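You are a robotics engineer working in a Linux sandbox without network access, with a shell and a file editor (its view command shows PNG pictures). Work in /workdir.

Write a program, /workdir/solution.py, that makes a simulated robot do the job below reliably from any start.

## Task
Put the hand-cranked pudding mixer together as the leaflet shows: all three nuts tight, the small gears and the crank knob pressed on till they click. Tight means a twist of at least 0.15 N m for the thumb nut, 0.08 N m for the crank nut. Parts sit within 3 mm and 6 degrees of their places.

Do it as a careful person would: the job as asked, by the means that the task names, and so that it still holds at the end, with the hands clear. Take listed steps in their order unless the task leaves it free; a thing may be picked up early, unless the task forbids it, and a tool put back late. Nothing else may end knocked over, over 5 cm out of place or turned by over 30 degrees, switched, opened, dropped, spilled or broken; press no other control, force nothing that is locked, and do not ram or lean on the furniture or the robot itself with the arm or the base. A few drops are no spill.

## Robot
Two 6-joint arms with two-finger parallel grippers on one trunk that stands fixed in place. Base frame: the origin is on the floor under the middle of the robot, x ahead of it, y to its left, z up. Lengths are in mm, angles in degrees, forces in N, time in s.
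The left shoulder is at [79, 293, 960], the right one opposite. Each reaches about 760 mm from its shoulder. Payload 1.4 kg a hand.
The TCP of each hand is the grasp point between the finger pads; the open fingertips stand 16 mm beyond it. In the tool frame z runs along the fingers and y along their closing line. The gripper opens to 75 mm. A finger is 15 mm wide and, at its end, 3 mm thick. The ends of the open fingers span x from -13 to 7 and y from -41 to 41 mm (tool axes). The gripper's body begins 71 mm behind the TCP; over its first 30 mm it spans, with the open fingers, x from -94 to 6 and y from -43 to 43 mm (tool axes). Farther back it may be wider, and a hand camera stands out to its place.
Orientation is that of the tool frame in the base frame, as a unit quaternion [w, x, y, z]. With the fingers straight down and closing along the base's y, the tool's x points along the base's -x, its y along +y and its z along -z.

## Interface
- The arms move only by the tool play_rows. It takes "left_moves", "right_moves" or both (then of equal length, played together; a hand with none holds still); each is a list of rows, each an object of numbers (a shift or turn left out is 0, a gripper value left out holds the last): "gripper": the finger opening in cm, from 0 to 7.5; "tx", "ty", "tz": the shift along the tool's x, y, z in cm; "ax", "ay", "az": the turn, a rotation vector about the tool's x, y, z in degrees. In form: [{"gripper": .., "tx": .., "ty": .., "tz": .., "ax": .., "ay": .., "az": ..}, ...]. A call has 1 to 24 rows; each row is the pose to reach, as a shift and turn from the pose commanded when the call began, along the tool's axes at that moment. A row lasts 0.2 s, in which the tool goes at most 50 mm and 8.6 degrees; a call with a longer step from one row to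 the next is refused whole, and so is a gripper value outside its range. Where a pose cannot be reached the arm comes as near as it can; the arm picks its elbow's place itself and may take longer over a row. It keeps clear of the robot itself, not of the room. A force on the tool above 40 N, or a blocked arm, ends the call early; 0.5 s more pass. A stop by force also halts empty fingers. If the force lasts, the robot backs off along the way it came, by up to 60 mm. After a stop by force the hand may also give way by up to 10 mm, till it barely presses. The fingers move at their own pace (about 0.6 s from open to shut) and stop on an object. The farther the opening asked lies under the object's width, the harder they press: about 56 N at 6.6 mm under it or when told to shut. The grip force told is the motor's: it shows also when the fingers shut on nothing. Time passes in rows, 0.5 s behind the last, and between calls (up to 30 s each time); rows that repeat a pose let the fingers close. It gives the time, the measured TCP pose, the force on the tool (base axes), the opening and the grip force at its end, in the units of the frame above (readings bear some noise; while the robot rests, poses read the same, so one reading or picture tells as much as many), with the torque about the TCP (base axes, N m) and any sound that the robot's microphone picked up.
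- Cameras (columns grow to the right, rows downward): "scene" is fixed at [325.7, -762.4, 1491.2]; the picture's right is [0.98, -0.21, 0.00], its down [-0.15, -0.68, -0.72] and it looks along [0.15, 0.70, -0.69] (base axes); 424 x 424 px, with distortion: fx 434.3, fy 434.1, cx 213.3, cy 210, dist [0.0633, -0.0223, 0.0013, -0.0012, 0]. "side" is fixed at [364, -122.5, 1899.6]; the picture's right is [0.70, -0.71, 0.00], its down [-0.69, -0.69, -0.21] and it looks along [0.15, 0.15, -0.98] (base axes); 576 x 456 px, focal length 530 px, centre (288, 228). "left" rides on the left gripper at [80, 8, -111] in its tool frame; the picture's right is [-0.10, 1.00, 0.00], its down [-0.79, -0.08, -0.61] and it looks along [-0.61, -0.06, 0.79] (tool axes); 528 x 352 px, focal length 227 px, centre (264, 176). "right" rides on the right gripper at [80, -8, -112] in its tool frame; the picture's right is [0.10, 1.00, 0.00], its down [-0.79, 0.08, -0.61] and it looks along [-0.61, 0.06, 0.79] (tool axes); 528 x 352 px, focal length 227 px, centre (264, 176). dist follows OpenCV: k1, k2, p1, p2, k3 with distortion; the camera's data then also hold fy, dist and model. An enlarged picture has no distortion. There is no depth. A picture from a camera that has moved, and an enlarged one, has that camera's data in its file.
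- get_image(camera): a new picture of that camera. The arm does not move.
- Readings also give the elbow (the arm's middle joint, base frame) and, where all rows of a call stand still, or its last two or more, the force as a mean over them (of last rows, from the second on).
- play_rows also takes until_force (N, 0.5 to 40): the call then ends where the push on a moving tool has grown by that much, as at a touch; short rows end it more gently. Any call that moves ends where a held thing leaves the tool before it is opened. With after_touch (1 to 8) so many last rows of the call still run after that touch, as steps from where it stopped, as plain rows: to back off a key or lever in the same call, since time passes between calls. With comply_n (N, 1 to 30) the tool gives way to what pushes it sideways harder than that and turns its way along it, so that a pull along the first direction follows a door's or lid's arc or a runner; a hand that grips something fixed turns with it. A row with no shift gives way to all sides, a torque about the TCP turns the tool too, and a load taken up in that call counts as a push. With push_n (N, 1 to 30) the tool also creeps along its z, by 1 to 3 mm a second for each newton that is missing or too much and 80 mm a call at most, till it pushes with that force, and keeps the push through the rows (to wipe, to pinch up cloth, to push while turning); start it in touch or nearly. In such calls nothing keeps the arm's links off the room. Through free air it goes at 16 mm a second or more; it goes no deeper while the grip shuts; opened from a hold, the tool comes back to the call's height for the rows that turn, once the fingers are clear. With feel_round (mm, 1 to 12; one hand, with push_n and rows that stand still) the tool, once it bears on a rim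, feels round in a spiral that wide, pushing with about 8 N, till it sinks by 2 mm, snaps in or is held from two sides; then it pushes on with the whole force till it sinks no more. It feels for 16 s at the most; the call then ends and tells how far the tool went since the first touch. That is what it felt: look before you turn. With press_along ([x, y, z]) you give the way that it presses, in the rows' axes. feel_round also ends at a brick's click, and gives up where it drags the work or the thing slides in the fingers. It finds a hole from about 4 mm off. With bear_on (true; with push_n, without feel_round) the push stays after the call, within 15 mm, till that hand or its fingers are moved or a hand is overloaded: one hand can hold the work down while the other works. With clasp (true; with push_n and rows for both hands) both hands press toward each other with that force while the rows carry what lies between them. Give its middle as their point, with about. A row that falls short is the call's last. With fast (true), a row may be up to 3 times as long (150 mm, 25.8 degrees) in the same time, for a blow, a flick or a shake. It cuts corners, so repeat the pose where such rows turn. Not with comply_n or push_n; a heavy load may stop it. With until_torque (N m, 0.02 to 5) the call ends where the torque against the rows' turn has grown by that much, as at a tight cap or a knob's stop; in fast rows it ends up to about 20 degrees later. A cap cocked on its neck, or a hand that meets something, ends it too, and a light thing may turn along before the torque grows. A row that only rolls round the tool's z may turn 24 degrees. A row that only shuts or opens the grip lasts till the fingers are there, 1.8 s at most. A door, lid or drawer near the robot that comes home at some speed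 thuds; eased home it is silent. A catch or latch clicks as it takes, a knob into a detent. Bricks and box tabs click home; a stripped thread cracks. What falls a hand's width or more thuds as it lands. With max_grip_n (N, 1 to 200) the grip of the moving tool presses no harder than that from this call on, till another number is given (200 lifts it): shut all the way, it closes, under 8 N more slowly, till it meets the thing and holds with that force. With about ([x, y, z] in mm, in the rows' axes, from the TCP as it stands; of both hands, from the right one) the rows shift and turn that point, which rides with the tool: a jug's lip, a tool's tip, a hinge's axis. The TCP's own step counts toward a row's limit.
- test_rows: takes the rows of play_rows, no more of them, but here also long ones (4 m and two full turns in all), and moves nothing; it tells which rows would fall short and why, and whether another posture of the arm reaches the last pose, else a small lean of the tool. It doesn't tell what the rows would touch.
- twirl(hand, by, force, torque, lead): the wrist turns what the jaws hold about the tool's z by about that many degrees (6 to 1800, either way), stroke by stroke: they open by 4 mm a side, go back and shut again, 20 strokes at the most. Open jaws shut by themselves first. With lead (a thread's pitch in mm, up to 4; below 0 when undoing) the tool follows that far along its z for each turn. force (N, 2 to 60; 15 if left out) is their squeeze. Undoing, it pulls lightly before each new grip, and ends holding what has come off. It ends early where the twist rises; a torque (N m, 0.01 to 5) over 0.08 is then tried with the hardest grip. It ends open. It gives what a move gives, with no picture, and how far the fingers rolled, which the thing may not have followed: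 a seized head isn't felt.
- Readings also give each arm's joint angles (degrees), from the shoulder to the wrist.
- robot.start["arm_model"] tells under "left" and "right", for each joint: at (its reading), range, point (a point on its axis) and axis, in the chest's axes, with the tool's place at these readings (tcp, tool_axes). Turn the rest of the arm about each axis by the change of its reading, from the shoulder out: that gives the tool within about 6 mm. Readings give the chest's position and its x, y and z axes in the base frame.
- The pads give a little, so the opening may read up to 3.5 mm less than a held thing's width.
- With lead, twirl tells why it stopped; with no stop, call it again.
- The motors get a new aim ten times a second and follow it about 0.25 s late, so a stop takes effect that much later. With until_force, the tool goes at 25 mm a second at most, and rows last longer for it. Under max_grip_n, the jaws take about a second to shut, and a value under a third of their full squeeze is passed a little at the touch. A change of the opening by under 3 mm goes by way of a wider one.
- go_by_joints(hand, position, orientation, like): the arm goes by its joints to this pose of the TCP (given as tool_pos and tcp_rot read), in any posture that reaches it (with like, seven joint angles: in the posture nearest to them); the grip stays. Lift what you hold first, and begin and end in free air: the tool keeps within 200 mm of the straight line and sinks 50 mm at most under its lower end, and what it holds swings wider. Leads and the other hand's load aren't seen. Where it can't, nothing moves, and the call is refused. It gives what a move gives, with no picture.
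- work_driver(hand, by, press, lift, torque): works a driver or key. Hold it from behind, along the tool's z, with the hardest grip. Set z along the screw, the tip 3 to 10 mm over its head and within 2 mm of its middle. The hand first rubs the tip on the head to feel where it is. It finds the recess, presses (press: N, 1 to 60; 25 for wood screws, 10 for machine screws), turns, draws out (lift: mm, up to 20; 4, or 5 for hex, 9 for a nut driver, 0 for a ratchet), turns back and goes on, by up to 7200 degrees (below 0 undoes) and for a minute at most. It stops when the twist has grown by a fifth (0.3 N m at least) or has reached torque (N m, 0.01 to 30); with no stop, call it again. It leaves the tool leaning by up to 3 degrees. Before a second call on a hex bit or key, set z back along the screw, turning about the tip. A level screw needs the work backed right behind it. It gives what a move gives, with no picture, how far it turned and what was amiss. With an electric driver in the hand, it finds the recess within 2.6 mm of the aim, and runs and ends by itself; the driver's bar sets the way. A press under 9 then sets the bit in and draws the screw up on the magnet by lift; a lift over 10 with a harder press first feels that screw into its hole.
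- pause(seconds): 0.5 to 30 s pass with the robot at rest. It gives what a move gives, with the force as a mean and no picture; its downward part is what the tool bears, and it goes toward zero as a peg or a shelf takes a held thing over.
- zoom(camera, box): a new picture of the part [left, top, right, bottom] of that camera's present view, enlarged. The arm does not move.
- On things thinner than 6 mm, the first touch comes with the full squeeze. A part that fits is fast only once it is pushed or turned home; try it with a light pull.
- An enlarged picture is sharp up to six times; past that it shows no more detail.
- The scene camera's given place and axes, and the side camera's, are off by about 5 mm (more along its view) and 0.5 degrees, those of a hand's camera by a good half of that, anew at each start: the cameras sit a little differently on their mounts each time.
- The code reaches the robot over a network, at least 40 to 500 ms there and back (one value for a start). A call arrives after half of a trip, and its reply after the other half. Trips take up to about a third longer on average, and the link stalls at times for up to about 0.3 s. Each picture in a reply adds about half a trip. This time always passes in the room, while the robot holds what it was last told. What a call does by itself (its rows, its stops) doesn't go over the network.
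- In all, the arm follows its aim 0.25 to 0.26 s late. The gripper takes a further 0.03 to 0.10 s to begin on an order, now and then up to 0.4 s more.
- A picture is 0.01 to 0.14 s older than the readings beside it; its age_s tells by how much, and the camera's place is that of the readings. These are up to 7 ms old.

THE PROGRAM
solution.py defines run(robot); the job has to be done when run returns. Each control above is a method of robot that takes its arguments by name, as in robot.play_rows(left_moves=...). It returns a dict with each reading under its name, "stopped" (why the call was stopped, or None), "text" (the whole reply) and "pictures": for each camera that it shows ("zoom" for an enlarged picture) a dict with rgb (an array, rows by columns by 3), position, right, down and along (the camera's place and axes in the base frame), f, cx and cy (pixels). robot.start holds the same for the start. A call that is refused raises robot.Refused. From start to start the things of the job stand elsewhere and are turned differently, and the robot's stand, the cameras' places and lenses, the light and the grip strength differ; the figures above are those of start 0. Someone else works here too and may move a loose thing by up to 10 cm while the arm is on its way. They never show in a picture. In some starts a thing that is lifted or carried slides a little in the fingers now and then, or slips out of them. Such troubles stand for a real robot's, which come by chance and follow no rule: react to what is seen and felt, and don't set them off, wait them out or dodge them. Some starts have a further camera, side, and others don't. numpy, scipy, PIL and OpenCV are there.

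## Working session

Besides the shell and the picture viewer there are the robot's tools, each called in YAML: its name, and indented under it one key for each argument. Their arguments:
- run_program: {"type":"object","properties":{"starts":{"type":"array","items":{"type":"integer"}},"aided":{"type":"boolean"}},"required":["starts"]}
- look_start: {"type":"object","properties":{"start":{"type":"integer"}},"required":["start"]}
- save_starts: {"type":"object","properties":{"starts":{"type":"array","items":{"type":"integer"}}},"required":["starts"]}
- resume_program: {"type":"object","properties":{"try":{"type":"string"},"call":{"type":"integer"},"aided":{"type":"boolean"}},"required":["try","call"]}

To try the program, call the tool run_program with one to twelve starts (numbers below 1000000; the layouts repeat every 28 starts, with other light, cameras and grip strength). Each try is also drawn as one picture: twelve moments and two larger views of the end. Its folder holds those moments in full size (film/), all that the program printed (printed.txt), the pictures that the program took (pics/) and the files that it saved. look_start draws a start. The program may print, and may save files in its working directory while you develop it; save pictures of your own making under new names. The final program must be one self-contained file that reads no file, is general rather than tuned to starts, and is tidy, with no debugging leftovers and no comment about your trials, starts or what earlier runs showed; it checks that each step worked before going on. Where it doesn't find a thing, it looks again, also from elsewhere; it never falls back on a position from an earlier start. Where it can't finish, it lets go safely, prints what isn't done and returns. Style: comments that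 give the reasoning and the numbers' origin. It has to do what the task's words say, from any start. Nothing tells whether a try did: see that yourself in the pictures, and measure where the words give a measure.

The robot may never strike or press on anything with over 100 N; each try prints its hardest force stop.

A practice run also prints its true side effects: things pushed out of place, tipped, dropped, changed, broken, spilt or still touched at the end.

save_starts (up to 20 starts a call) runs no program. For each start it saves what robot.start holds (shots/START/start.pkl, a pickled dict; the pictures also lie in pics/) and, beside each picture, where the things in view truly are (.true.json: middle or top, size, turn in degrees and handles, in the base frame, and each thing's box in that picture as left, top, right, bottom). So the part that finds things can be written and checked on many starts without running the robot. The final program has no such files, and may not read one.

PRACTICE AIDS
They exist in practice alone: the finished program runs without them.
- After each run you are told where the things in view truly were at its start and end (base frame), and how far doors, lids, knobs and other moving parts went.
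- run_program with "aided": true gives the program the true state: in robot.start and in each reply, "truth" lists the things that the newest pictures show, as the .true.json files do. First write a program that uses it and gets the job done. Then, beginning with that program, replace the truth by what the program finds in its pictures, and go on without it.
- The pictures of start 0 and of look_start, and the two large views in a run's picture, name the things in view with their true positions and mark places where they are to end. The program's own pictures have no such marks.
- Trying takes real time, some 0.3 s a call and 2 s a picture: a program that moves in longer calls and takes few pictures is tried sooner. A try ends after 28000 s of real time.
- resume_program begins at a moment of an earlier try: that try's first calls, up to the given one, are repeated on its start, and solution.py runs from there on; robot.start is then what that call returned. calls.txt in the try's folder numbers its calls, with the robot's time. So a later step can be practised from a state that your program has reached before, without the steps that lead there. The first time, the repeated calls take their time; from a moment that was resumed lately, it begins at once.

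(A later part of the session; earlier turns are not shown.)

```bash
cd /workdir; wc -l src/*.py; ls dev; cat src/85_mixer.py
```

```text
    88 src/10_math.py
   165 src/20_shape.py
    51 src/25_hand.py
   232 src/27_parts.py
   255 src/30_view.py
    79 src/40_kin.py
   254 src/50_arm.py
   131 src/60_room.py
   169 src/65_plan.py
   130 src/68_detect.py
   327 src/70_sight.py
   309 src/80_hands.py
   394 src/85_mixer.py
    20 src/90_run.py
  2604 total
armfit.py
ba.py
base0.py
build.py
collect.py
det.py
dry.py
dry2.sh
e1.py
e2.py
e3.py
e4.py
e5.py
e6.py
e7.py
finger0.py
fitpart.py
kin0.py
layouts.pkl
layouts.py
lib.py
lint.py
log.sh
mont.py
offline.py
orb.py
pics.py
probe1.py
shapes0.py
shapes1.py
state.py
stats.py
surv.py
tap.py
truth.py
x1.py
x2.py
# ======================================================================================
# Putting the mixer together
# ======================================================================================

class Step:
    """One picture of the leaflet. The seats are poses on the bowl, or on the part `on`.

    Heights over the seat, from the parts' sizes: at `arrival` the part first comes alongside
    something, at `entry` it meets its pin, and a nut comes to `rest` on its thread. It passes what is
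    alongside `swerve` mm farther out. A part that goes on two pins has them `span` mm from its middle."""

    def __init__(self, kind, seats, entry, arrival=0, on=None, swerve=0, span=0, clicks=False, rest=0, pitch=0, torque=0):
        self.kind, self.seats, self.entry, self.arrival = kind, seats, entry, max(entry, arrival)
        self.on, self.swerve, self.span, self.clicks = on, swerve, span, clicks
        self.rest, self.pitch, self.torque = rest, pitch, torque

    def has_started(self, offset):
        """Whether a part at this offset from its seat is on its pin, or on both."""
        height = offset[2] + self.span * abs(math.radians(offset[4]))
        return height < max(self.entry - 3, (self.entry + self.rest) / 2)


def pair(x, z):
    return [pose([x, 0, z]), pose([-x, 0, z])]


# The torques are a third over those asked for; at about 0.25 N m the bowl would turn on the table.
STEPS = (
    Step(BEATER, pair(SOCKET, 7), entry=20, arrival=83),
    Step(BRIDGE, [pose([0, 0, 90])], entry=22, span=STUD),
    Step(THUMB_NUT, pair(STUD, 98), entry=14, rest=7.5, pitch=1.25, torque=0.2),
    Step(SMALL_GEAR, pair(SOCKET, 98), entry=13, clicks=True),
    Step(LARGE_GEAR, [pose([0, 0, 98])], entry=45.5),
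    Step(COVER, [pose([0, 0, 98])], entry=12, arrival=46, span=PIN),
    Step(CRANK, [pose([0, 0, 24.5])], entry=9.5, arrival=21, on=LARGE_GEAR),
    Step(CRANK_NUT, [pose([0, 0, 133.4])], entry=10.1, rest=6.1, pitch=1.0, torque=0.11),
    Step(KNOB, [pose([THROW, 0, 7.8])], entry=15, on=CRANK, clicks=True),
    Step(LID, [upright([0, 0, 84.5], yaw) for yaw in (0, 180)], entry=5.5, arrival=37, swerve=3),
)


class Fitter(Handler):

    def seats_of(self, step):
        """The step's seats in the bowl's frame. The gears may have turned, so a part that bears one is looked at."""
        if not step.on:
            return step.seats
        bearer = next(thing for thing in self.mounted if thing.kind is step.on)
        arm = self.find_mixer()
        view = arm.close_up(apply(bearer.T, at_height(ring(2 * bearer.kind.extent), 20)), 3)
        found = self.search(view, bearer, 2, 180)
        debug("bearer", round(found.score, 2), gap(found.T, bearer.T))
        if found.score > 0.4:
            bearer.T = levelled(bearer.T, yaw_of(found.T))
        on_bowl = inv(self.bowl.T) @ bearer.T
        # Of a hexagon's six ways, this is the one along the bridge.
        return [levelled(on_bowl, wrap(yaw_of(on_bowl), bearer.kind.period)) @ seat for seat in step.seats]

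    def fetch(self, kind, seats, rise):
        """Take a part of that kind so that it can be brought down on one of the seats from `rise` mm
        above. Returns the arm and the seat."""
        for hop in range(5):
            goals, options = spun([self.bowl.T @ seat for seat in seats], kind.spins), []
            things = [thing for thing in self.loose() if thing.kind is kind]
            for thing in things:
                move = bringing(self.takes(thing), goals, rise, self.relief([thing]))
                options += [(move, thing)] if move else []
            move, thing = min(options, key=lambda option: option[0].cost, default=(None, None))
            if move and move.cost < 9 + 3 * hop:
                debug("FETCH", kind.name, thing.T[:3, 3].round(), move.arm.name, move.grip.tilt, round(move.cost, 1))
                return move.arm, levelled(inv(self.bowl.T) @ self.take_for(thing, move))
            self.set_aside(thing or min(things, key=lambda thing: reach_of(self.arms, thing.T[:3, 3])[1]), goals)
        raise Trouble(f"no hand can bring the {kind.name} to its place")

    def offset(self, T, seat):
        """The shift and turn of pose T from a seat, along the bowl's axes."""
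        return gap(inv(self.bowl.T) @ T, seat)

    def lower(self, arm, seat, above, pace=2.0):
        """Go down to `above` mm over the seat, and see where the held part has got to. The arm gives
        way by about 1 mm to the newton, so aiming too low presses only lightly."""
        arm.move(shifted(self.bowl.T @ seat, above * UP) @ inv(arm.hold), pace)
        return self.sight_offset(arm, seat)

    def sight_offset(self, arm, seat):
        force = arm.force
        self.sight_both(arm)
        debug("  at", self.offset(arm.T @ arm.hold, seat), "F", force, "true", truth_near(self, arm.held.kind, seat))
        return self.offset(arm.T @ arm.hold, seat)

    def wiggle(self, arm):
        """Rock and twist the held part under the present push, by some 3 mm at its rim."""
        swing = min(math.degrees(3.4 / arm.held.kind.extent), 8)
        part, tool = arm.T @ arm.hold, arm.T
        moves = [np.r_[1.5 * heading(phase), min(swing, 2) * heading(phase + 90) + swing * heading(phase / 2)[1] * UP]
                 for phase in range(0, 721, 40)]
        arm.play([nudged(arm.aim, gap(nudged(part, move) @ inv(arm.hold), tool)) for move in moves] + [arm.aim],
                 until_force=20)

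    def press_home(self, arm, seat, step):
        """Bring a part that has started on its pin all the way down. Returns whether it got there."""
        def is_home(offset):
            return offset[2] - step.rest < 1.8 and (norm(offset[3:5]) < 2.5 or step.kind.extent < 30)

        if step.clicks:
            for force in (4, 8, 14, 20):
                if not arm.clicked:
                    arm.play([arm.aim] * 5, push_n=force, press_along=(-UP @ arm.T[:3, :3]).round(3).tolist())
                    debug("  push", force, arm.force)
            return self.sight_offset(arm, seat)[2] < (3.0 if arm.clicked else 0.8)
        offset = self.offset(arm.T @ arm.hold, seat)
        seat = shifted(seat, offset[:3] * [1, 1, 0])        # the pin now guides it
        for _ in range(10):
            # In stages, so that it presses with no more than about 12 N where it catches on the way.
            before, offset = offset[2], self.lower(arm, seat, max(offset[2] - 10, step.rest - 4), 3)
            if not is_home(offset) and offset[2] > before - 6:
                self.wiggle(arm)
                offset = self.sight_offset(arm, seat)
                if not is_home(offset) and offset[2] > before - 2:
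                    return False
            if is_home(offset):
                return True
        return False

    def hook_on(self, arm, seat, step, attempt):
        """Start the crank on its hexagon, which has no lead-in and 0.3 mm of play.

        Tipped by 10 degrees and set 3.5 mm toward its low side, the hole takes in a corner of the
        hexagon even from 2 mm off. Drawn back under a light touch, its walls lead the rest in.
        Friction holds the crank back by some millimetres, so the draw goes on past the middle."""
        def tipped(way, slide, aside=0.0, tip=10.0):
            return seat @ pose(slide * heading(way) + aside * heading(way + 90), rot(tip * heading(way + 90)))

        def tool(T, above):
            return shifted(self.bowl.T @ T, (step.entry + above) * UP) @ inv(arm.hold)

        # Any flat may be the low one, but for that on the side of the crank's arm.
        ways = [way for way in (180, 120, 240, 60, 300)
                if all(arm.joints_for(tool(tipped(way, slide), above)) is not None for slide, above in ((4, 12), (-7, -5)))]
        way = ways[attempt % len(ways)] if ways else 180
        self.align(arm, tipped(way, 3.5), step.entry + 5, 1 if attempt else 2, -(self.bowl.T @ seat)[:3, :3] @ heading(way))
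        down = [tool(tipped(way, 3.5), above) for above in (3, 1, -1, -2.5, -2.5)]
        back = [tool(tipped(way, 3.5 - 10.5 * k / 12, 1.2 * heading(90 * k)[1]), -2.5 - k / 6) for k in range(1, 13)]
        level = [tool(tipped(way, k - 7, 0, 10 - 10 * k / 7), -4.5 - k / 3) for k in range(1, 8)]
        arm.play([arm.aim_for(T) for T in down + back + level])
        debug("HOOK", way, arm.grip.tilt)
        return self.sight_offset(arm, seat)

    def insert(self, arm, seat, step, away):
        """Put the held part on its pin; where it lands on top, lift it and aim again.

        A pin takes a part from about 1 mm off, and sight may err as much. `odds` tells, for each
        offset as seen, how likely it is to be the true place; each miss lowers it there."""
        shifts = np.stack(np.meshgrid(np.arange(-4, 4.1, 0.25), np.arange(-4, 4.1, 0.25), [0.0]), -1)[:, :, 0]
        odds = (1 + (shifts ** 2).sum(2) / 2.5) ** -2
        arm.clicked = False
        for attempt in range(9):
            shift = shifts.reshape(-1, 3)[cv2.GaussianBlur(odds, (0, 0), 3).argmax()]   # it lands within 0.75 mm of its aim
            if step.kind is CRANK:
                offset = landed = self.hook_on(arm, seat, step, attempt)
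            else:
                self.align(arm, shifted(seat, shift), step.entry + 5, 1 if attempt else 2, away)
                offset = landed = self.lower(arm, shifted(seat, shift), step.entry - 6.5) + np.r_[shift, 0, 0, 0]
                if not step.has_started(offset):
                    self.wiggle(arm)
                    offset = self.sight_offset(arm, seat)
                    debug("WIGGLE", step.has_started(offset))
            if step.has_started(offset) and self.press_home(arm, seat, step):
                debug("ON", step.kind.name, attempt)
                return
            debug("STUCK", attempt, shift[:2], landed[:2])
            for missed in (shift, landed):      # under the push it may have slid from the one to the other
                odds *= 1 - 0.6 * np.exp(-((shifts[..., :2] - missed[:2]) ** 2).sum(2) / 1.3)
            clear = step.entry + 5 - self.offset(arm.T @ arm.hold, seat)[2]
            arm.play(arm.line(shifted(arm.aim, (clear + arm.read[2, 3] - arm.aim[2, 3]) * UP), 4))
        raise Trouble(f"the {step.kind.name} does not go on")

    def sight_seated(self, arm, thing, seat):
        """Where a part that has been let go truly sits: its offset from the seat, or None if it isn't there."""
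        if not self.sight_mixer([arm.picture()]):
            return None
        view = arm.close_up(apply(thing.T, thing.shape.corners), 6)
        blockers = self.blockers(view, thing.T[:3, 3], [thing])
        starts = thing.T, self.bowl.T @ levelled(seat, yaw_of(inv(self.bowl.T) @ thing.T))
        best = max((fit([view], thing.shape, T, [1, 1, 3, 2, 2, 4], blockers, reach) for T in starts for reach in (1.5, 3)),
                   key=lambda found: found.score)
        debug("SEATED", thing.kind.name, round(best.score, 2), self.offset(best.T, seat), "true", truth_near(self, thing.kind, seat))
        if best.score < 0.35:
            return None
        thing.T = best.T
        return self.offset(best.T, seat)

    def mount(self, step):
        """Fetch a part of the step and put it on a free seat."""
        taken = [apply(inv(self.bowl.T) @ thing.T, thing.kind.middle) for thing in self.mounted if thing.kind is step.kind]
        seats = [seat for seat in self.seats_of(step)
                 if all(norm(apply(seat, step.kind.middle) - middle) > 30 for middle in taken)]
        arm, seat = self.fetch(step.kind, seats, step.arrival + 16)
        thing, passing = arm.held, seat @ pose([0, step.swerve, 0])
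        away = (self.bowl.T @ seat)[:3, 1] * (step.swerve > 0)
        if step.kind is BRIDGE:     # once over its place it hides the ears, so these are first seen from aside
            passing = min((seat @ pose([0, y, 0]) for y in (-45, 45)),
                          key=lambda T: norm((self.bowl.T @ T)[:3, 3] - arm.linkage.base))
        self.go(arm, shifted(self.bowl.T @ passing, (step.arrival + 12) * UP) @ inv(arm.hold))
        if step.kind is BRIDGE:
            self.align(arm, passing, step.entry + 8, 1)
        if step.arrival > step.entry:
            self.align(arm, passing, step.arrival + 6, 1, away)
            arm.move(shifted(self.bowl.T @ passing, (step.entry + 10) * UP) @ inv(arm.hold), 6)
        self.insert(arm, seat, step, away)
        self.let_go(arm)
        seat = shifted(seat, step.rest * UP)
        offset = self.sight_seated(arm, thing, seat)
        if offset is not None and not arm.clicked and (offset[2] > 2.8 or norm(offset[3:5]) > 5.5 + 10 * (step.kind.extent < 30)):
            raise Trouble(f"the {step.kind.name} does not sit right")
        thing.T = self.bowl.T @ levelled(seat, yaw_of(inv(self.bowl.T) @ thing.T) if step.kind.extent < 60 else None)
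        self.mounted.append(thing)

    # ---- nuts ----

    def winding(self, seat, kind):
        """The arm, its grip and the longest run of the hand's headings in which it can hold a nut on its stud."""
        relief, best = self.relief(), None
        for tilt in (0, 10, 20, 30):
            grip = Grip(kind, 1, 0, tilt, 10)
            for arm in self.arms:
                out = self.bowl.T[:3] @ seat[:, 3] - arm.linkage.base
                run, middle = [], math.degrees(math.atan2(out[1], out[0]))
                for yaw in middle + np.arange(-120, 121, 10):
                    tool = levelled(self.bowl.T @ seat, yaw) @ inv(grip.hold)
                    fits = strain(arm, tool, grip.gape, relief) is not None and all(
                        arm.joints_for(shifted(tool, up * UP), 6) is not None for up in (0, 30))
                    run = run + [yaw] if fits else []
                    if len(run) > 3 and (not best or len(run) - tilt / 4 > best[0]):
                        best = len(run) - tilt / 4, arm, grip, run[-1], run[0]
        if not best:
            raise Trouble(f"no hand can turn the {kind.name}")
        return best[1:]

    def wind(self, nut, step):
        """Screw a nut that rests on its thread down and tight, stroke by stroke, looking after each."""
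        seat = min(step.seats, key=lambda seat: norm(self.offset(nut.T, seat)[:3]))
        arm, grip, first, last = self.winding(seat, nut.kind)
        debug("WIND", arm.name, grip.tilt, round(first - last))

        def tool(yaw, above):
            return shifted(levelled(self.bowl.T @ seat, yaw), above * UP) @ inv(grip.hold)

        def sweep(a, b, above, pace, **options):
            aims = [arm.aim]
            for yaw in np.linspace(a, b, math.ceil(abs(b - a) / pace) + 2)[1:]:
                aims += between(aims[-1], arm.aim_for(tool(yaw, above)), 20)
            stopped = arm.play(aims[1:], **options)
            return stopped, (a + b) / 2 + wrap(yaw_of(arm.T @ grip.hold) - (a + b) / 2)

        def look():
            if not self.sight_mixer([arm.picture()]):
                raise Trouble("the bowl is not where it was")
            if not self.look_at(arm, nut, 2):
                self.lose(nut)
                raise Trouble(f"the {nut.kind.name} is no longer on its stud")
            seen = self.offset(nut.T, seat)[2]
            nut.T = shifted(levelled(self.bowl.T @ seat, yaw_of(nut.T)), max(seen, 0) * UP)
            return seen

        def stroke(height, angle, pace, squeeze, torque):
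            """Returns whether the twist has risen by that torque, and the nut's height."""
            arm.play([arm.aim], 0, max_grip_n=squeeze)
            stopped, yaw = sweep(first, first - angle, height - 3, pace, until_torque=torque)
            debug("  stroke", round(first - yaw), bool(stopped), arm.opening, arm.reply[arm.name + "_moment"], (stopped or "")[25:60])
            height = max(height - step.pitch * (first - yaw) / 360, 0)
            arm.play([arm.aim], grip.gape)
            sweep(yaw, first, height, 7)
            arm.settle()
            nut.T = shifted(levelled(self.bowl.T @ seat, yaw_of(nut.T)), height * UP)
            height = look()
            debug("  height", round(height, 1), truth_near(self, nut.kind, seat))
            return "torque" in (stopped or ""), height

        self.go(arm, tool(first, step.rest + 20), grip.gape)
        arm.approach(tool(first, step.rest + 20))
        height = look()
        arm.move(tool(first, height), pace=6)
        # Twice the strokes that the thread needs. The soft grip slips before the bowl would turn.
        stops = 0
        for _ in range(math.ceil(720 * step.rest / step.pitch / (first - last)) + 6):
            before = self.bowl.T
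            stopped, height = stroke(height, *((20, 2, 30, step.torque) if stops else (first - last, 7, 14, 0.08)))
            stopped |= bool(stops) and abs(gap(self.bowl.T, before)[5]) > 3
            # It is down if it stops less than 3.5 mm up, which is twice what sight may err by.
            stops = stops + 1 if stopped and height < 3.5 else 0
            if stops == 3:
                nut.tight = True
                break
        arm.play(arm.line(arm.aim_for(tool(first, 25)), 8), max_grip_n=200)
        if not nut.tight:
            raise Trouble(f"the {nut.kind.name} does not get tight")

    # ---- the crank's turn ----

    def square_crank(self, step):
        """Turn the crank back along the bridge, if the work on its nut and its knob has turned it."""
        for _ in range(6):
            seat = self.seats_of(step)[0]
            askew = wrap(yaw_of(seat), 180)
            debug("ASKEW", round(askew, 1))
            if abs(askew) < 2.5:
                return
            self.turn_crank(seat, -np.clip(askew, -18, 18))
        raise Trouble("the crank does not stay along the bridge")

    def turn_crank(self, seat, angle):
        """Fingers that shut gently along the knob's circle bring it to the middle between them."""
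        knob = next(thing for thing in self.mounted if thing.kind is KNOB)
        knob.T, goal = self.bowl.T @ seat, upright([0, 0, 0], angle) @ seat
        takes = [take for take in takings(self.arms, KNOB, self.bowl.T @ goal, self.relief([knob]))
                 if abs(take.grip.hold[1, 1]) > 0.8]
        if not takes:
            raise Trouble("no hand can turn the crank")
        take = min(takes, key=lambda take: take.cost - 10 * abs(take.grip.hold[1, 1]))
        arm = take.arm

        def tool(above):
            return shifted(self.bowl.T @ goal, above * UP) @ inv(take.grip.hold)

        self.go(arm, tool(25), 70)
        arm.approach(tool(25))
        self.sight_mixer([arm.picture()])
        arm.approach(tool(22))
        arm.move(tool(3), pace=8)
        arm.play([arm.aim] * 2, 0, max_grip_n=10)
        arm.play([arm.aim] * 2, take.grip.gape, max_grip_n=200)
        knob.T = self.bowl.T @ goal
        self.withdraw(arm, 25)

    # ---- the whole job ----

    def do(self, step):
        """Whatever is left of a step."""
        while True:
            if self.workplace is None:
                self.bring_bowl()
            done = [thing for thing in self.mounted if thing.kind is step.kind]
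            slack = [thing for thing in done if step.pitch and not thing.tight]
            if slack:
                self.wind(slack[0], step)
            elif len(done) < len(step.seats):
                self.mount(step)
            else:
                return self.square_crank(step) if step.kind is KNOB else None
            dump(self, step.kind.name.replace(" ", "") + str(len(done)) + "t" * bool(slack))

    def free_hand(self):
        """Leave the busy hand empty and clear of things. A part that it still holds goes back where it stood."""
        arm = self.busy
        arm.rest()
        arm.adrift = True
        arm.settle()
        if arm.held and arm.opening < 4:
            arm.held.T = arm.T @ arm.hold
            self.lose(arm.held)
            arm.held = None
        if arm.held:
            self.lift(arm)
            self.sight_held(arm, arm.close_up(apply(arm.T @ arm.hold, arm.held.shape.corners), 20))
            self.put_down(arm, arm.held.home)
        else:
            arm.play([arm.aim] * 2, min(arm.opening + 12, 75), max_grip_n=200)
            self.withdraw(arm, 30)

    def persist(self, step):
        """Do a step; after any trouble, take stock and go on from there."""
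        searches = 0
        for attempt in range(8):
            try:
                if attempt:
                    self.free_hand()
                    self.find_mixer()
                    if self.workplace is not None and not self.at_workplace():
                        self.workplace = None
                # What is not needed yet may still turn up once other things have been moved.
                if self.must_search or step.kind in self.missing():
                    self.find_missing(); surveyed(self)
                if step.kind not in self.missing():
                    return self.do(step)
                searches += 1
            except Trouble as trouble:
                print(f"Trying again: {trouble}.")
                debug("TROUBLE", trouble); on_trouble(self)
            if searches == 2:
                raise Trouble(f"a {step.kind.name} is not to be found")
        raise Trouble("it went wrong too often")
```

```bash
cd /workdir; cat src/80_hands.py src/90_run.py
```

```text
# ======================================================================================
# Taking, carrying and putting down
# ======================================================================================

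def levelled(T, yaw=None):
    return upright(T[:3, 3], yaw_of(T) if yaw is None else yaw)


class Handler(Lookout):

    def __init__(self, robot):
        super().__init__(robot)
        self.reserved = []      # outlines on the table within which nothing may be put down
        self.workplace = None   # where the bowl is to stand
        self.hemmed_in = []     # parts that no hand can take until the bowl has made way
        self.staying = []       # parts for which there is no other place
        self.tried = []         # (kind, pose of the tool) of all takings so far

    def on_table(self, point):
        """How far inside the stretch that is known to be table a point lies."""
        return min(*(point[:2] - self.table[0]), *(self.table[1] - point[:2]))

    # ---- one part ----

    def pick(self, thing, arm, grip):
        """Take a standing part. The hand keeps its planned heading where the part is round."""
        yaw = yaw_of(thing.T) if thing.kind.spins is ANY else None

        def tool():
            return levelled(thing.T, yaw) @ inv(grip.hold)

        def hover():
            T = hover_over(arm, tool(), grip.rise)
            if T is None:
                raise Trouble(f"the {thing.kind.name} is just out of reach in this grip")
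            return T

        self.tried.append((thing.kind, tool()))
        self.go(arm, hover(), grip.gape)
        arm.approach(hover())
        if not self.look_at(arm, thing, 10):
            self.lose(thing)
            raise Trouble(f"the {thing.kind.name} is not where it was")
        arm.approach(hover())
        arm.move(tool(), pace=8)
        debug("down", gap(arm.T, tool()))
        self.look_at(arm, thing, 3)
        for _ in range(2):
            miss = gap(arm.T, tool())
            if norm(miss[:2]) > 1.8 or abs(miss[2]) > 1.5:
                arm.play([nudged(arm.aim, -0.7 * miss)])
                debug("down", gap(arm.T, tool()))
        arm.play([arm.aim] * 2, 0)
        debug("shut", gap(arm.T, tool()), arm.opening, arm.reply[arm.name + "_grip_force"])
        if not grip.holds(arm.opening):
            self.lose(thing)
            raise Trouble(f"the fingers did not get hold of the {thing.kind.name}")
        hold = inv(arm.T) @ thing.T
        # The fingers have drawn the handle to the middle between them.
        arm.held, arm.hold = thing, shifted(hold, [0, -apply(hold, thing.kind.handles[grip.handle][0])[1], 0])
        arm.grip = grip
        if thing.T[2, 3] < TABLE + 9 and norm((thing.T - self.bowl.T)[:2, 3]) > 80:
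            thing.home = upright(thing.T[:3, 3], yaw_of(thing.T))
        self.lift(arm)
        self.check_hold(arm)
        self.sight_held(arm, arm.close_up(apply(arm.T @ arm.hold, thing.shape.corners), 12))

    def lift(self, arm):
        """Draw the held part straight up, off the table or off the pin that it is on."""
        points = apply(arm.T @ arm.hold, arm.held.kind.points)
        self.withdraw(arm, max(15, 6 - self.relief([arm.held]).room(points[points[:, 2] < points[:, 2].min() + 4], 0)))

    def check_hold(self, arm):
        if not arm.grip.holds(arm.opening):
            raise Trouble(f"the {arm.held.kind.name} has slipped in the fingers")

    def let_go(self, arm):
        thing, grip = arm.held, arm.grip
        thing.T, arm.held = arm.T @ arm.hold, None
        arm.play([arm.aim] * 2, grip.gape)
        arm.settle()
        self.withdraw(arm, grip.rise)

    def withdraw(self, arm, rise):
        """Straight up, or as far as the arm's reach allows."""
        for height in np.arange(rise, 0, -4):
            hover = hover_over(arm, arm.T, height)
            if hover is not None:
                arm.move(hover, pace=8)
                return

    def put_down(self, arm, T):
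        thing, tool = arm.held, T @ inv(arm.hold)
        self.go(arm, shifted(tool, 12 * UP))
        arm.approach(shifted(tool, 8 * UP), 2)
        arm.move(shifted(tool, -2 * UP), pace=2.5)
        debug("put", gap(arm.T, tool), arm.force)
        self.let_go(arm)
        thing.T = upright([*thing.T[:2, 3], T[2, 3]], yaw_of(thing.T))
        if not self.look_at(arm, thing, 10):
            self.lose(thing)
            raise Trouble(f"the {thing.kind.name} did not stay where it was put down")

    def takes(self, thing, makeshift=False):
        """The ways to take a part, best first. A way that has been tried there counts as worse."""
        takes = takings(self.arms, thing.kind, thing.T, self.relief([thing]), makeshift)
        for kind, tool in self.tried:
            if kind is thing.kind and norm((tool - thing.T)[:3, 3]) < 150:
                for take in takes:
                    apart = gap(thing.T @ inv(take.grip.hold), tool)
                    take.cost += 2.0 * (norm(apart[:3]) < 20 and norm(apart[3:]) < 25)
        return sorted(takes, key=lambda take: take.cost)

    def ways_to_take(self, thing):
        """The best ways to take a part; whatever is in the way of all of them is set aside first."""
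        for _ in range(3):
            takes = self.takes(thing)
            if not takes or takes[0].cost > 6.5:
                takes = sorted(takes + self.takes(thing, makeshift=True), key=lambda take: take.cost)
            if takes:
                return takes
            others = sorted((other for other in self.loose() if other is not thing),
                            key=lambda other: norm(other.T[:3, 3] - thing.T[:3, 3]))[:5]
            for blocker in others + [None]:
                relief = self.relief([thing] + ([blocker] if blocker else others))
                takes = takings(self.arms, thing.kind, thing.T, relief, True)
                if takes:
                    break
            else:
                break
            hand = apply(thing.T @ inv(takes[0].grip.hold), hand_points(75, 1))
            self.reserved.append(cv2.convexHull(hand[:, :2].astype(np.float32)))
            try:
                self.set_aside(blocker or others[0])
            finally:
                self.reserved.pop()
        if takings(self.arms, thing.kind, thing.T, self.relief([self.bowl, *self.mounted, *self.loose()]), True):
            self.hemmed_in, self.workplace = [thing], None
        raise Trouble(f"no hand can take the {thing.kind.name}")

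    def spots(self, thing, wanted, relief):
        """Free places for a part, best first: handy for the arm that works at `wanted`."""
        arm, found = reach_of(self.arms, wanted)[0], []
        middle = thing.kind.middle
        for x in range(280, 640, 20):
            for y in range(-800, 801, 20):
                spot = np.array([x, y, 0.0])
                floor = float(relief.under(spot))
                if floor < TABLE + 5 and self.on_table(spot) > 25 and norm(apply(thing.T, middle)[:2] - spot[:2]) > 30:
                    far = norm((spot - arm.linkage.base)[:2])
                    cost = max(far - 420, 300 - far, 0) / 30 + norm((spot - wanted)[:2]) / 400
                    found.append((cost + 0.8 * sum(relief.under(spot, beside) > floor + 9 for beside in (44, 60)), spot + floor * UP))
        return sorted(found, key=lambda pair: pair[0]), middle

    def set_aside(self, thing, goals=None, wanted=None):
        """Put a part on a free and handy spot, turned as nearly as may be like one of the goals."""
        takes, relief = self.ways_to_take(thing), self.relief([thing])
        wanted = goals[0][:3, 3] if goals else self.workplace[:3, 3]
        spots, middle = self.spots(thing, wanted, relief)
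        best, tried = None, 0
        for cost, spot in spots:
            if best and (best.cost < cost + takes[0].cost + 0.5 or tried > 12):
                break
            poses = [upright(spot, yaw_of(thing.T) + spin) @ pose(-middle) for spin in ANY]
            poses = [T for T in poses if self.is_free(thing, T, relief)]
            tried += bool(poses)
            for T in poses if goals and thing.kind.spins is not ANY else [None] * bool(poses):
                askew = 0 if T is None else min(abs(wrap(yaw_of(T) - yaw_of(goal))) for goal in goals) / 30
                move = bringing(takes[:60], poses if T is None else [T], 25, relief)
                if move and (not best or move.cost + cost + askew < best.cost):
                    best = Move(move.cost + cost + askew, move.arm, move.grip, move.goal)
        if not best:
            self.staying.append(thing)
            raise Trouble(f"there is no place to put the {thing.kind.name}")
        debug("ASIDE", thing.kind.name, thing.T[:3, 3].round(), best.arm.name, best.grip.tilt, best.grip.handle, round(best.cost, 1), best.goal[:3, 3].round(), round(yaw_of(best.goal)))
        self.put_down(best.arm, self.take_for(thing, best))

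    def is_free(self, thing, T, relief):
        rim = apply(T, thing.kind.rim)
        if relief.under(apply(T, thing.kind.points), 14).max() > T[2, 3] + 0.5 or min(map(self.on_table, rim[::4])) < 5:
            return False
        return not any(cv2.pointPolygonTest(outline, (float(x), float(y)), True) > -12
                       for outline in self.reserved for x, y, _ in rim[::2])

    def take_for(self, thing, move):
        """Take the part, and return its goal: a round one's is turned so that the hand's heading is as planned."""
        self.pick(thing, move.arm, move.grip)
        goal = move.goal
        if thing.kind.spins is ANY:
            goal = levelled(goal, yaw_of(goal @ inv(move.grip.hold) @ move.arm.hold))
        return goal

    def align(self, arm, seat, above, looks=2, away=np.zeros(3)):
        """Bring the held part to `above` mm over its seat (a pose in the bowl's frame), by sight."""
        def tool():
            return shifted(self.bowl.T @ seat, above * UP) @ inv(arm.hold)

        for k in range(looks):
            arm.approach(tool(), 2, away)
            self.sight_both(arm)
            debug("align", gap(arm.T @ arm.hold, shifted(self.bowl.T @ seat, above * UP)), arm.lag)
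        arm.approach(tool(), 1, away)

    def sight_both(self, arm):
        """See the held part and the mixer from the same place, so that the arm's errors cancel."""
        wide = arm.picture()
        close = arm.close_up(apply(arm.T @ arm.hold, arm.held.shape.corners), 12)
        wide.T = close.T
        self.check_hold(arm)
        if not self.sight_held(arm, close):
            raise Trouble(f"the {arm.held.kind.name} can't be made out in the fingers")
        wide.cover = close.cover = arm.cover()
        if not self.sight_mixer([wide, close]):
            raise Trouble("the bowl is not where it was")

    # ---- the bowl ----

    def choose_workplace(self):
        """Where the bowl should stand, so that an upright hand can turn all three nuts."""
        start, others, options = levelled(self.bowl.T), [t for t in self.things if t not in [self.bowl] + self.mounted], []
        for dx in range(-260, 91, 10):
            for dy in range(-120, 121, 15):
                for turn in range(-90, 91, 15):
                    T = nudged(start, np.array([dx, dy, 0, 0, 0, turn]))
                    far = [reach_of(self.arms, apply(T, [x, 0, 0]))[1] for x in (-STUD, 0, STUD)]
                    other = max(norm((T[:3, 3] - arm.linkage.base)[:2]) for arm in self.arms)
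                    cost = sum(max(r - 430, 330 - r, 0) for r in far) / 14 + max(other - 500, 0) / 40
                    makes_way = all(norm((thing.T - T)[:2, 3]) > norm((thing.T - start)[:2, 3]) + 40 for thing in self.hemmed_in)
                    cost += 10 * (not makes_way) + math.hypot(dx, dy) / 200 + abs(turn) / 50
                    # Its foot has a radius of 76 mm, and it creeps by some 25 mm while the nuts are turned.
                    if T[0, 3] > self.table[0, 0] + 105 and T[0, 3] < self.middle[0] + 10:
                        options.append((cost, T))
        best = None
        for cost, T in sorted(options, key=lambda pair: pair[0]):
            if best and best[0] <= cost:
                break
            swept = swept_by(slide_poses(start, T), others)
            if all(thing.kind.handles and thing not in self.hemmed_in + self.staying for thing in swept):
                cost += sum({BRIDGE: 5.0, LID: 3.0, BEATER: 2.0}.get(thing.kind, 0.8) for thing in swept)
                if (not best or cost < best[0]) and self.rim_grip(T, swept):
                    best = cost, T, swept
        if not best:
            raise Trouble("there is no place within reach for the bowl")
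        debug("WORKPLACE", round(best[0], 1), start[:3, 3].round(), best[1][:3, 3].round(), round(yaw_of(best[1])), [t.kind.name for t in best[2]])
        return best[1]

    def rim_grip(self, T, but=()):
        """The best (arm, pose of the tool on the bowl) for sliding the bowl to T."""
        relief, on_bowl = self.relief([self.bowl, *self.mounted, *but]), Relief(self.mounted)
        poses, found = slide_poses(levelled(self.bowl.T), T), []
        for arm in self.arms:
            for grip in rim_grips():
                if (arm.joints_for(shifted(poses[0] @ grip, 45 * UP)) is not None
                        and strain(arm, poses[0] @ grip, 30, on_bowl) is not None):
                    costs = [strain(arm, P @ grip, 30, relief) for P in poses[:-1:4] + poses[-1:]]
                    if None not in costs:
                        # Pulled by the point that leads, the bowl follows without twisting the grip.
                        leads = unit(poses[0][:3, :3] @ (grip[:3, 3] * [1, 1, 0])) @ unit(T[:3, 3] - poses[0][:3, 3])
                        found.append((max(costs) - leads, arm, grip))
        return min(found, key=lambda option: option[0])[1:] if found else None

    def at_workplace(self):
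        miss = gap(self.bowl.T, self.workplace)
        return norm(miss[:2]) < 25 and abs(miss[5]) < 12

    def bring_bowl(self):
        self.workplace = self.choose_workplace()
        if self.at_workplace() and not self.hemmed_in:
            return
        poses = slide_poses(levelled(self.bowl.T), self.workplace)
        track = np.concatenate([ring(112, at=T[:2, 3]) for T in poses] + [footprint(poses[-1])])
        self.reserved.append(cv2.convexHull(track.astype(np.float32)))
        try:
            for thing in sorted(swept_by(poses, self.loose()), key=lambda thing: thing.T[0, 3]):
                self.set_aside(thing)
        finally:
            self.reserved.pop()
        found = self.rim_grip(self.workplace)
        if not found:
            raise Trouble("no hand can take the bowl's rim")
        arm, grip = found

        def tool(back=0):
            return levelled(self.bowl.T) @ grip @ pose([0, 0, -back])

        self.go(arm, tool(35), 30)
        arm.approach(tool(35))
        if not self.sight_mixer([arm.picture()], 6):
            raise Trouble("the bowl is not where it was")
        arm.approach(tool(30))
        arm.move(tool(), pace=8)
        arm.play([arm.aim] * 2, 0)
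        debug("rim", arm.opening, gap(arm.T, tool()))
        held = inv(arm.T) @ self.bowl.T
        self.workplace[2, 3] = self.bowl.T[2, 3]
        path = slide_poses(levelled(self.bowl.T), self.workplace)
        aims = [arm.aim]
        for T in path:
            aims += between(aims[-1], arm.aim_for(shifted(T @ grip, 1.0 * UP)), 8)
        arm.play(aims[1:] + aims[-1:])
        debug("slid", arm.opening, arm.force, gap(arm.T @ held, self.workplace))
        self.shift_mixer(levelled(arm.T @ held))
        arm.play([arm.aim] * 2, 30)
        arm.move(arm.T @ pose([0, 0, -35]), pace=8)
        self.hemmed_in = []
        self.find_mixer()
        debug("BOWL", gap(self.bowl.T, self.workplace))


def run(robot):
    robot = Tap(robot)
    fitter, left = Fitter(robot), list(STEPS)
    try:
        fitter.learn_arms()
        while left:
            fitter.persist(left[0])
            left.pop(0)
    except Trouble as trouble:
        print(f"Giving up: {trouble}. Not fitted: " + ", ".join(step.kind.name for step in left) + ".")
    for job in [fitter.free_hand] * bool(left) + [functools.partial(fitter.park, arm) for arm in fitter.arms]:
        try:
            job()
        except Trouble as trouble:
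            print(f"A hand is not quite clear: {trouble}.")
    if not left:
        print("The mixer is put together.")
    debug("THE END", [step.kind.name for step in left]); final_truth(fitter)
```

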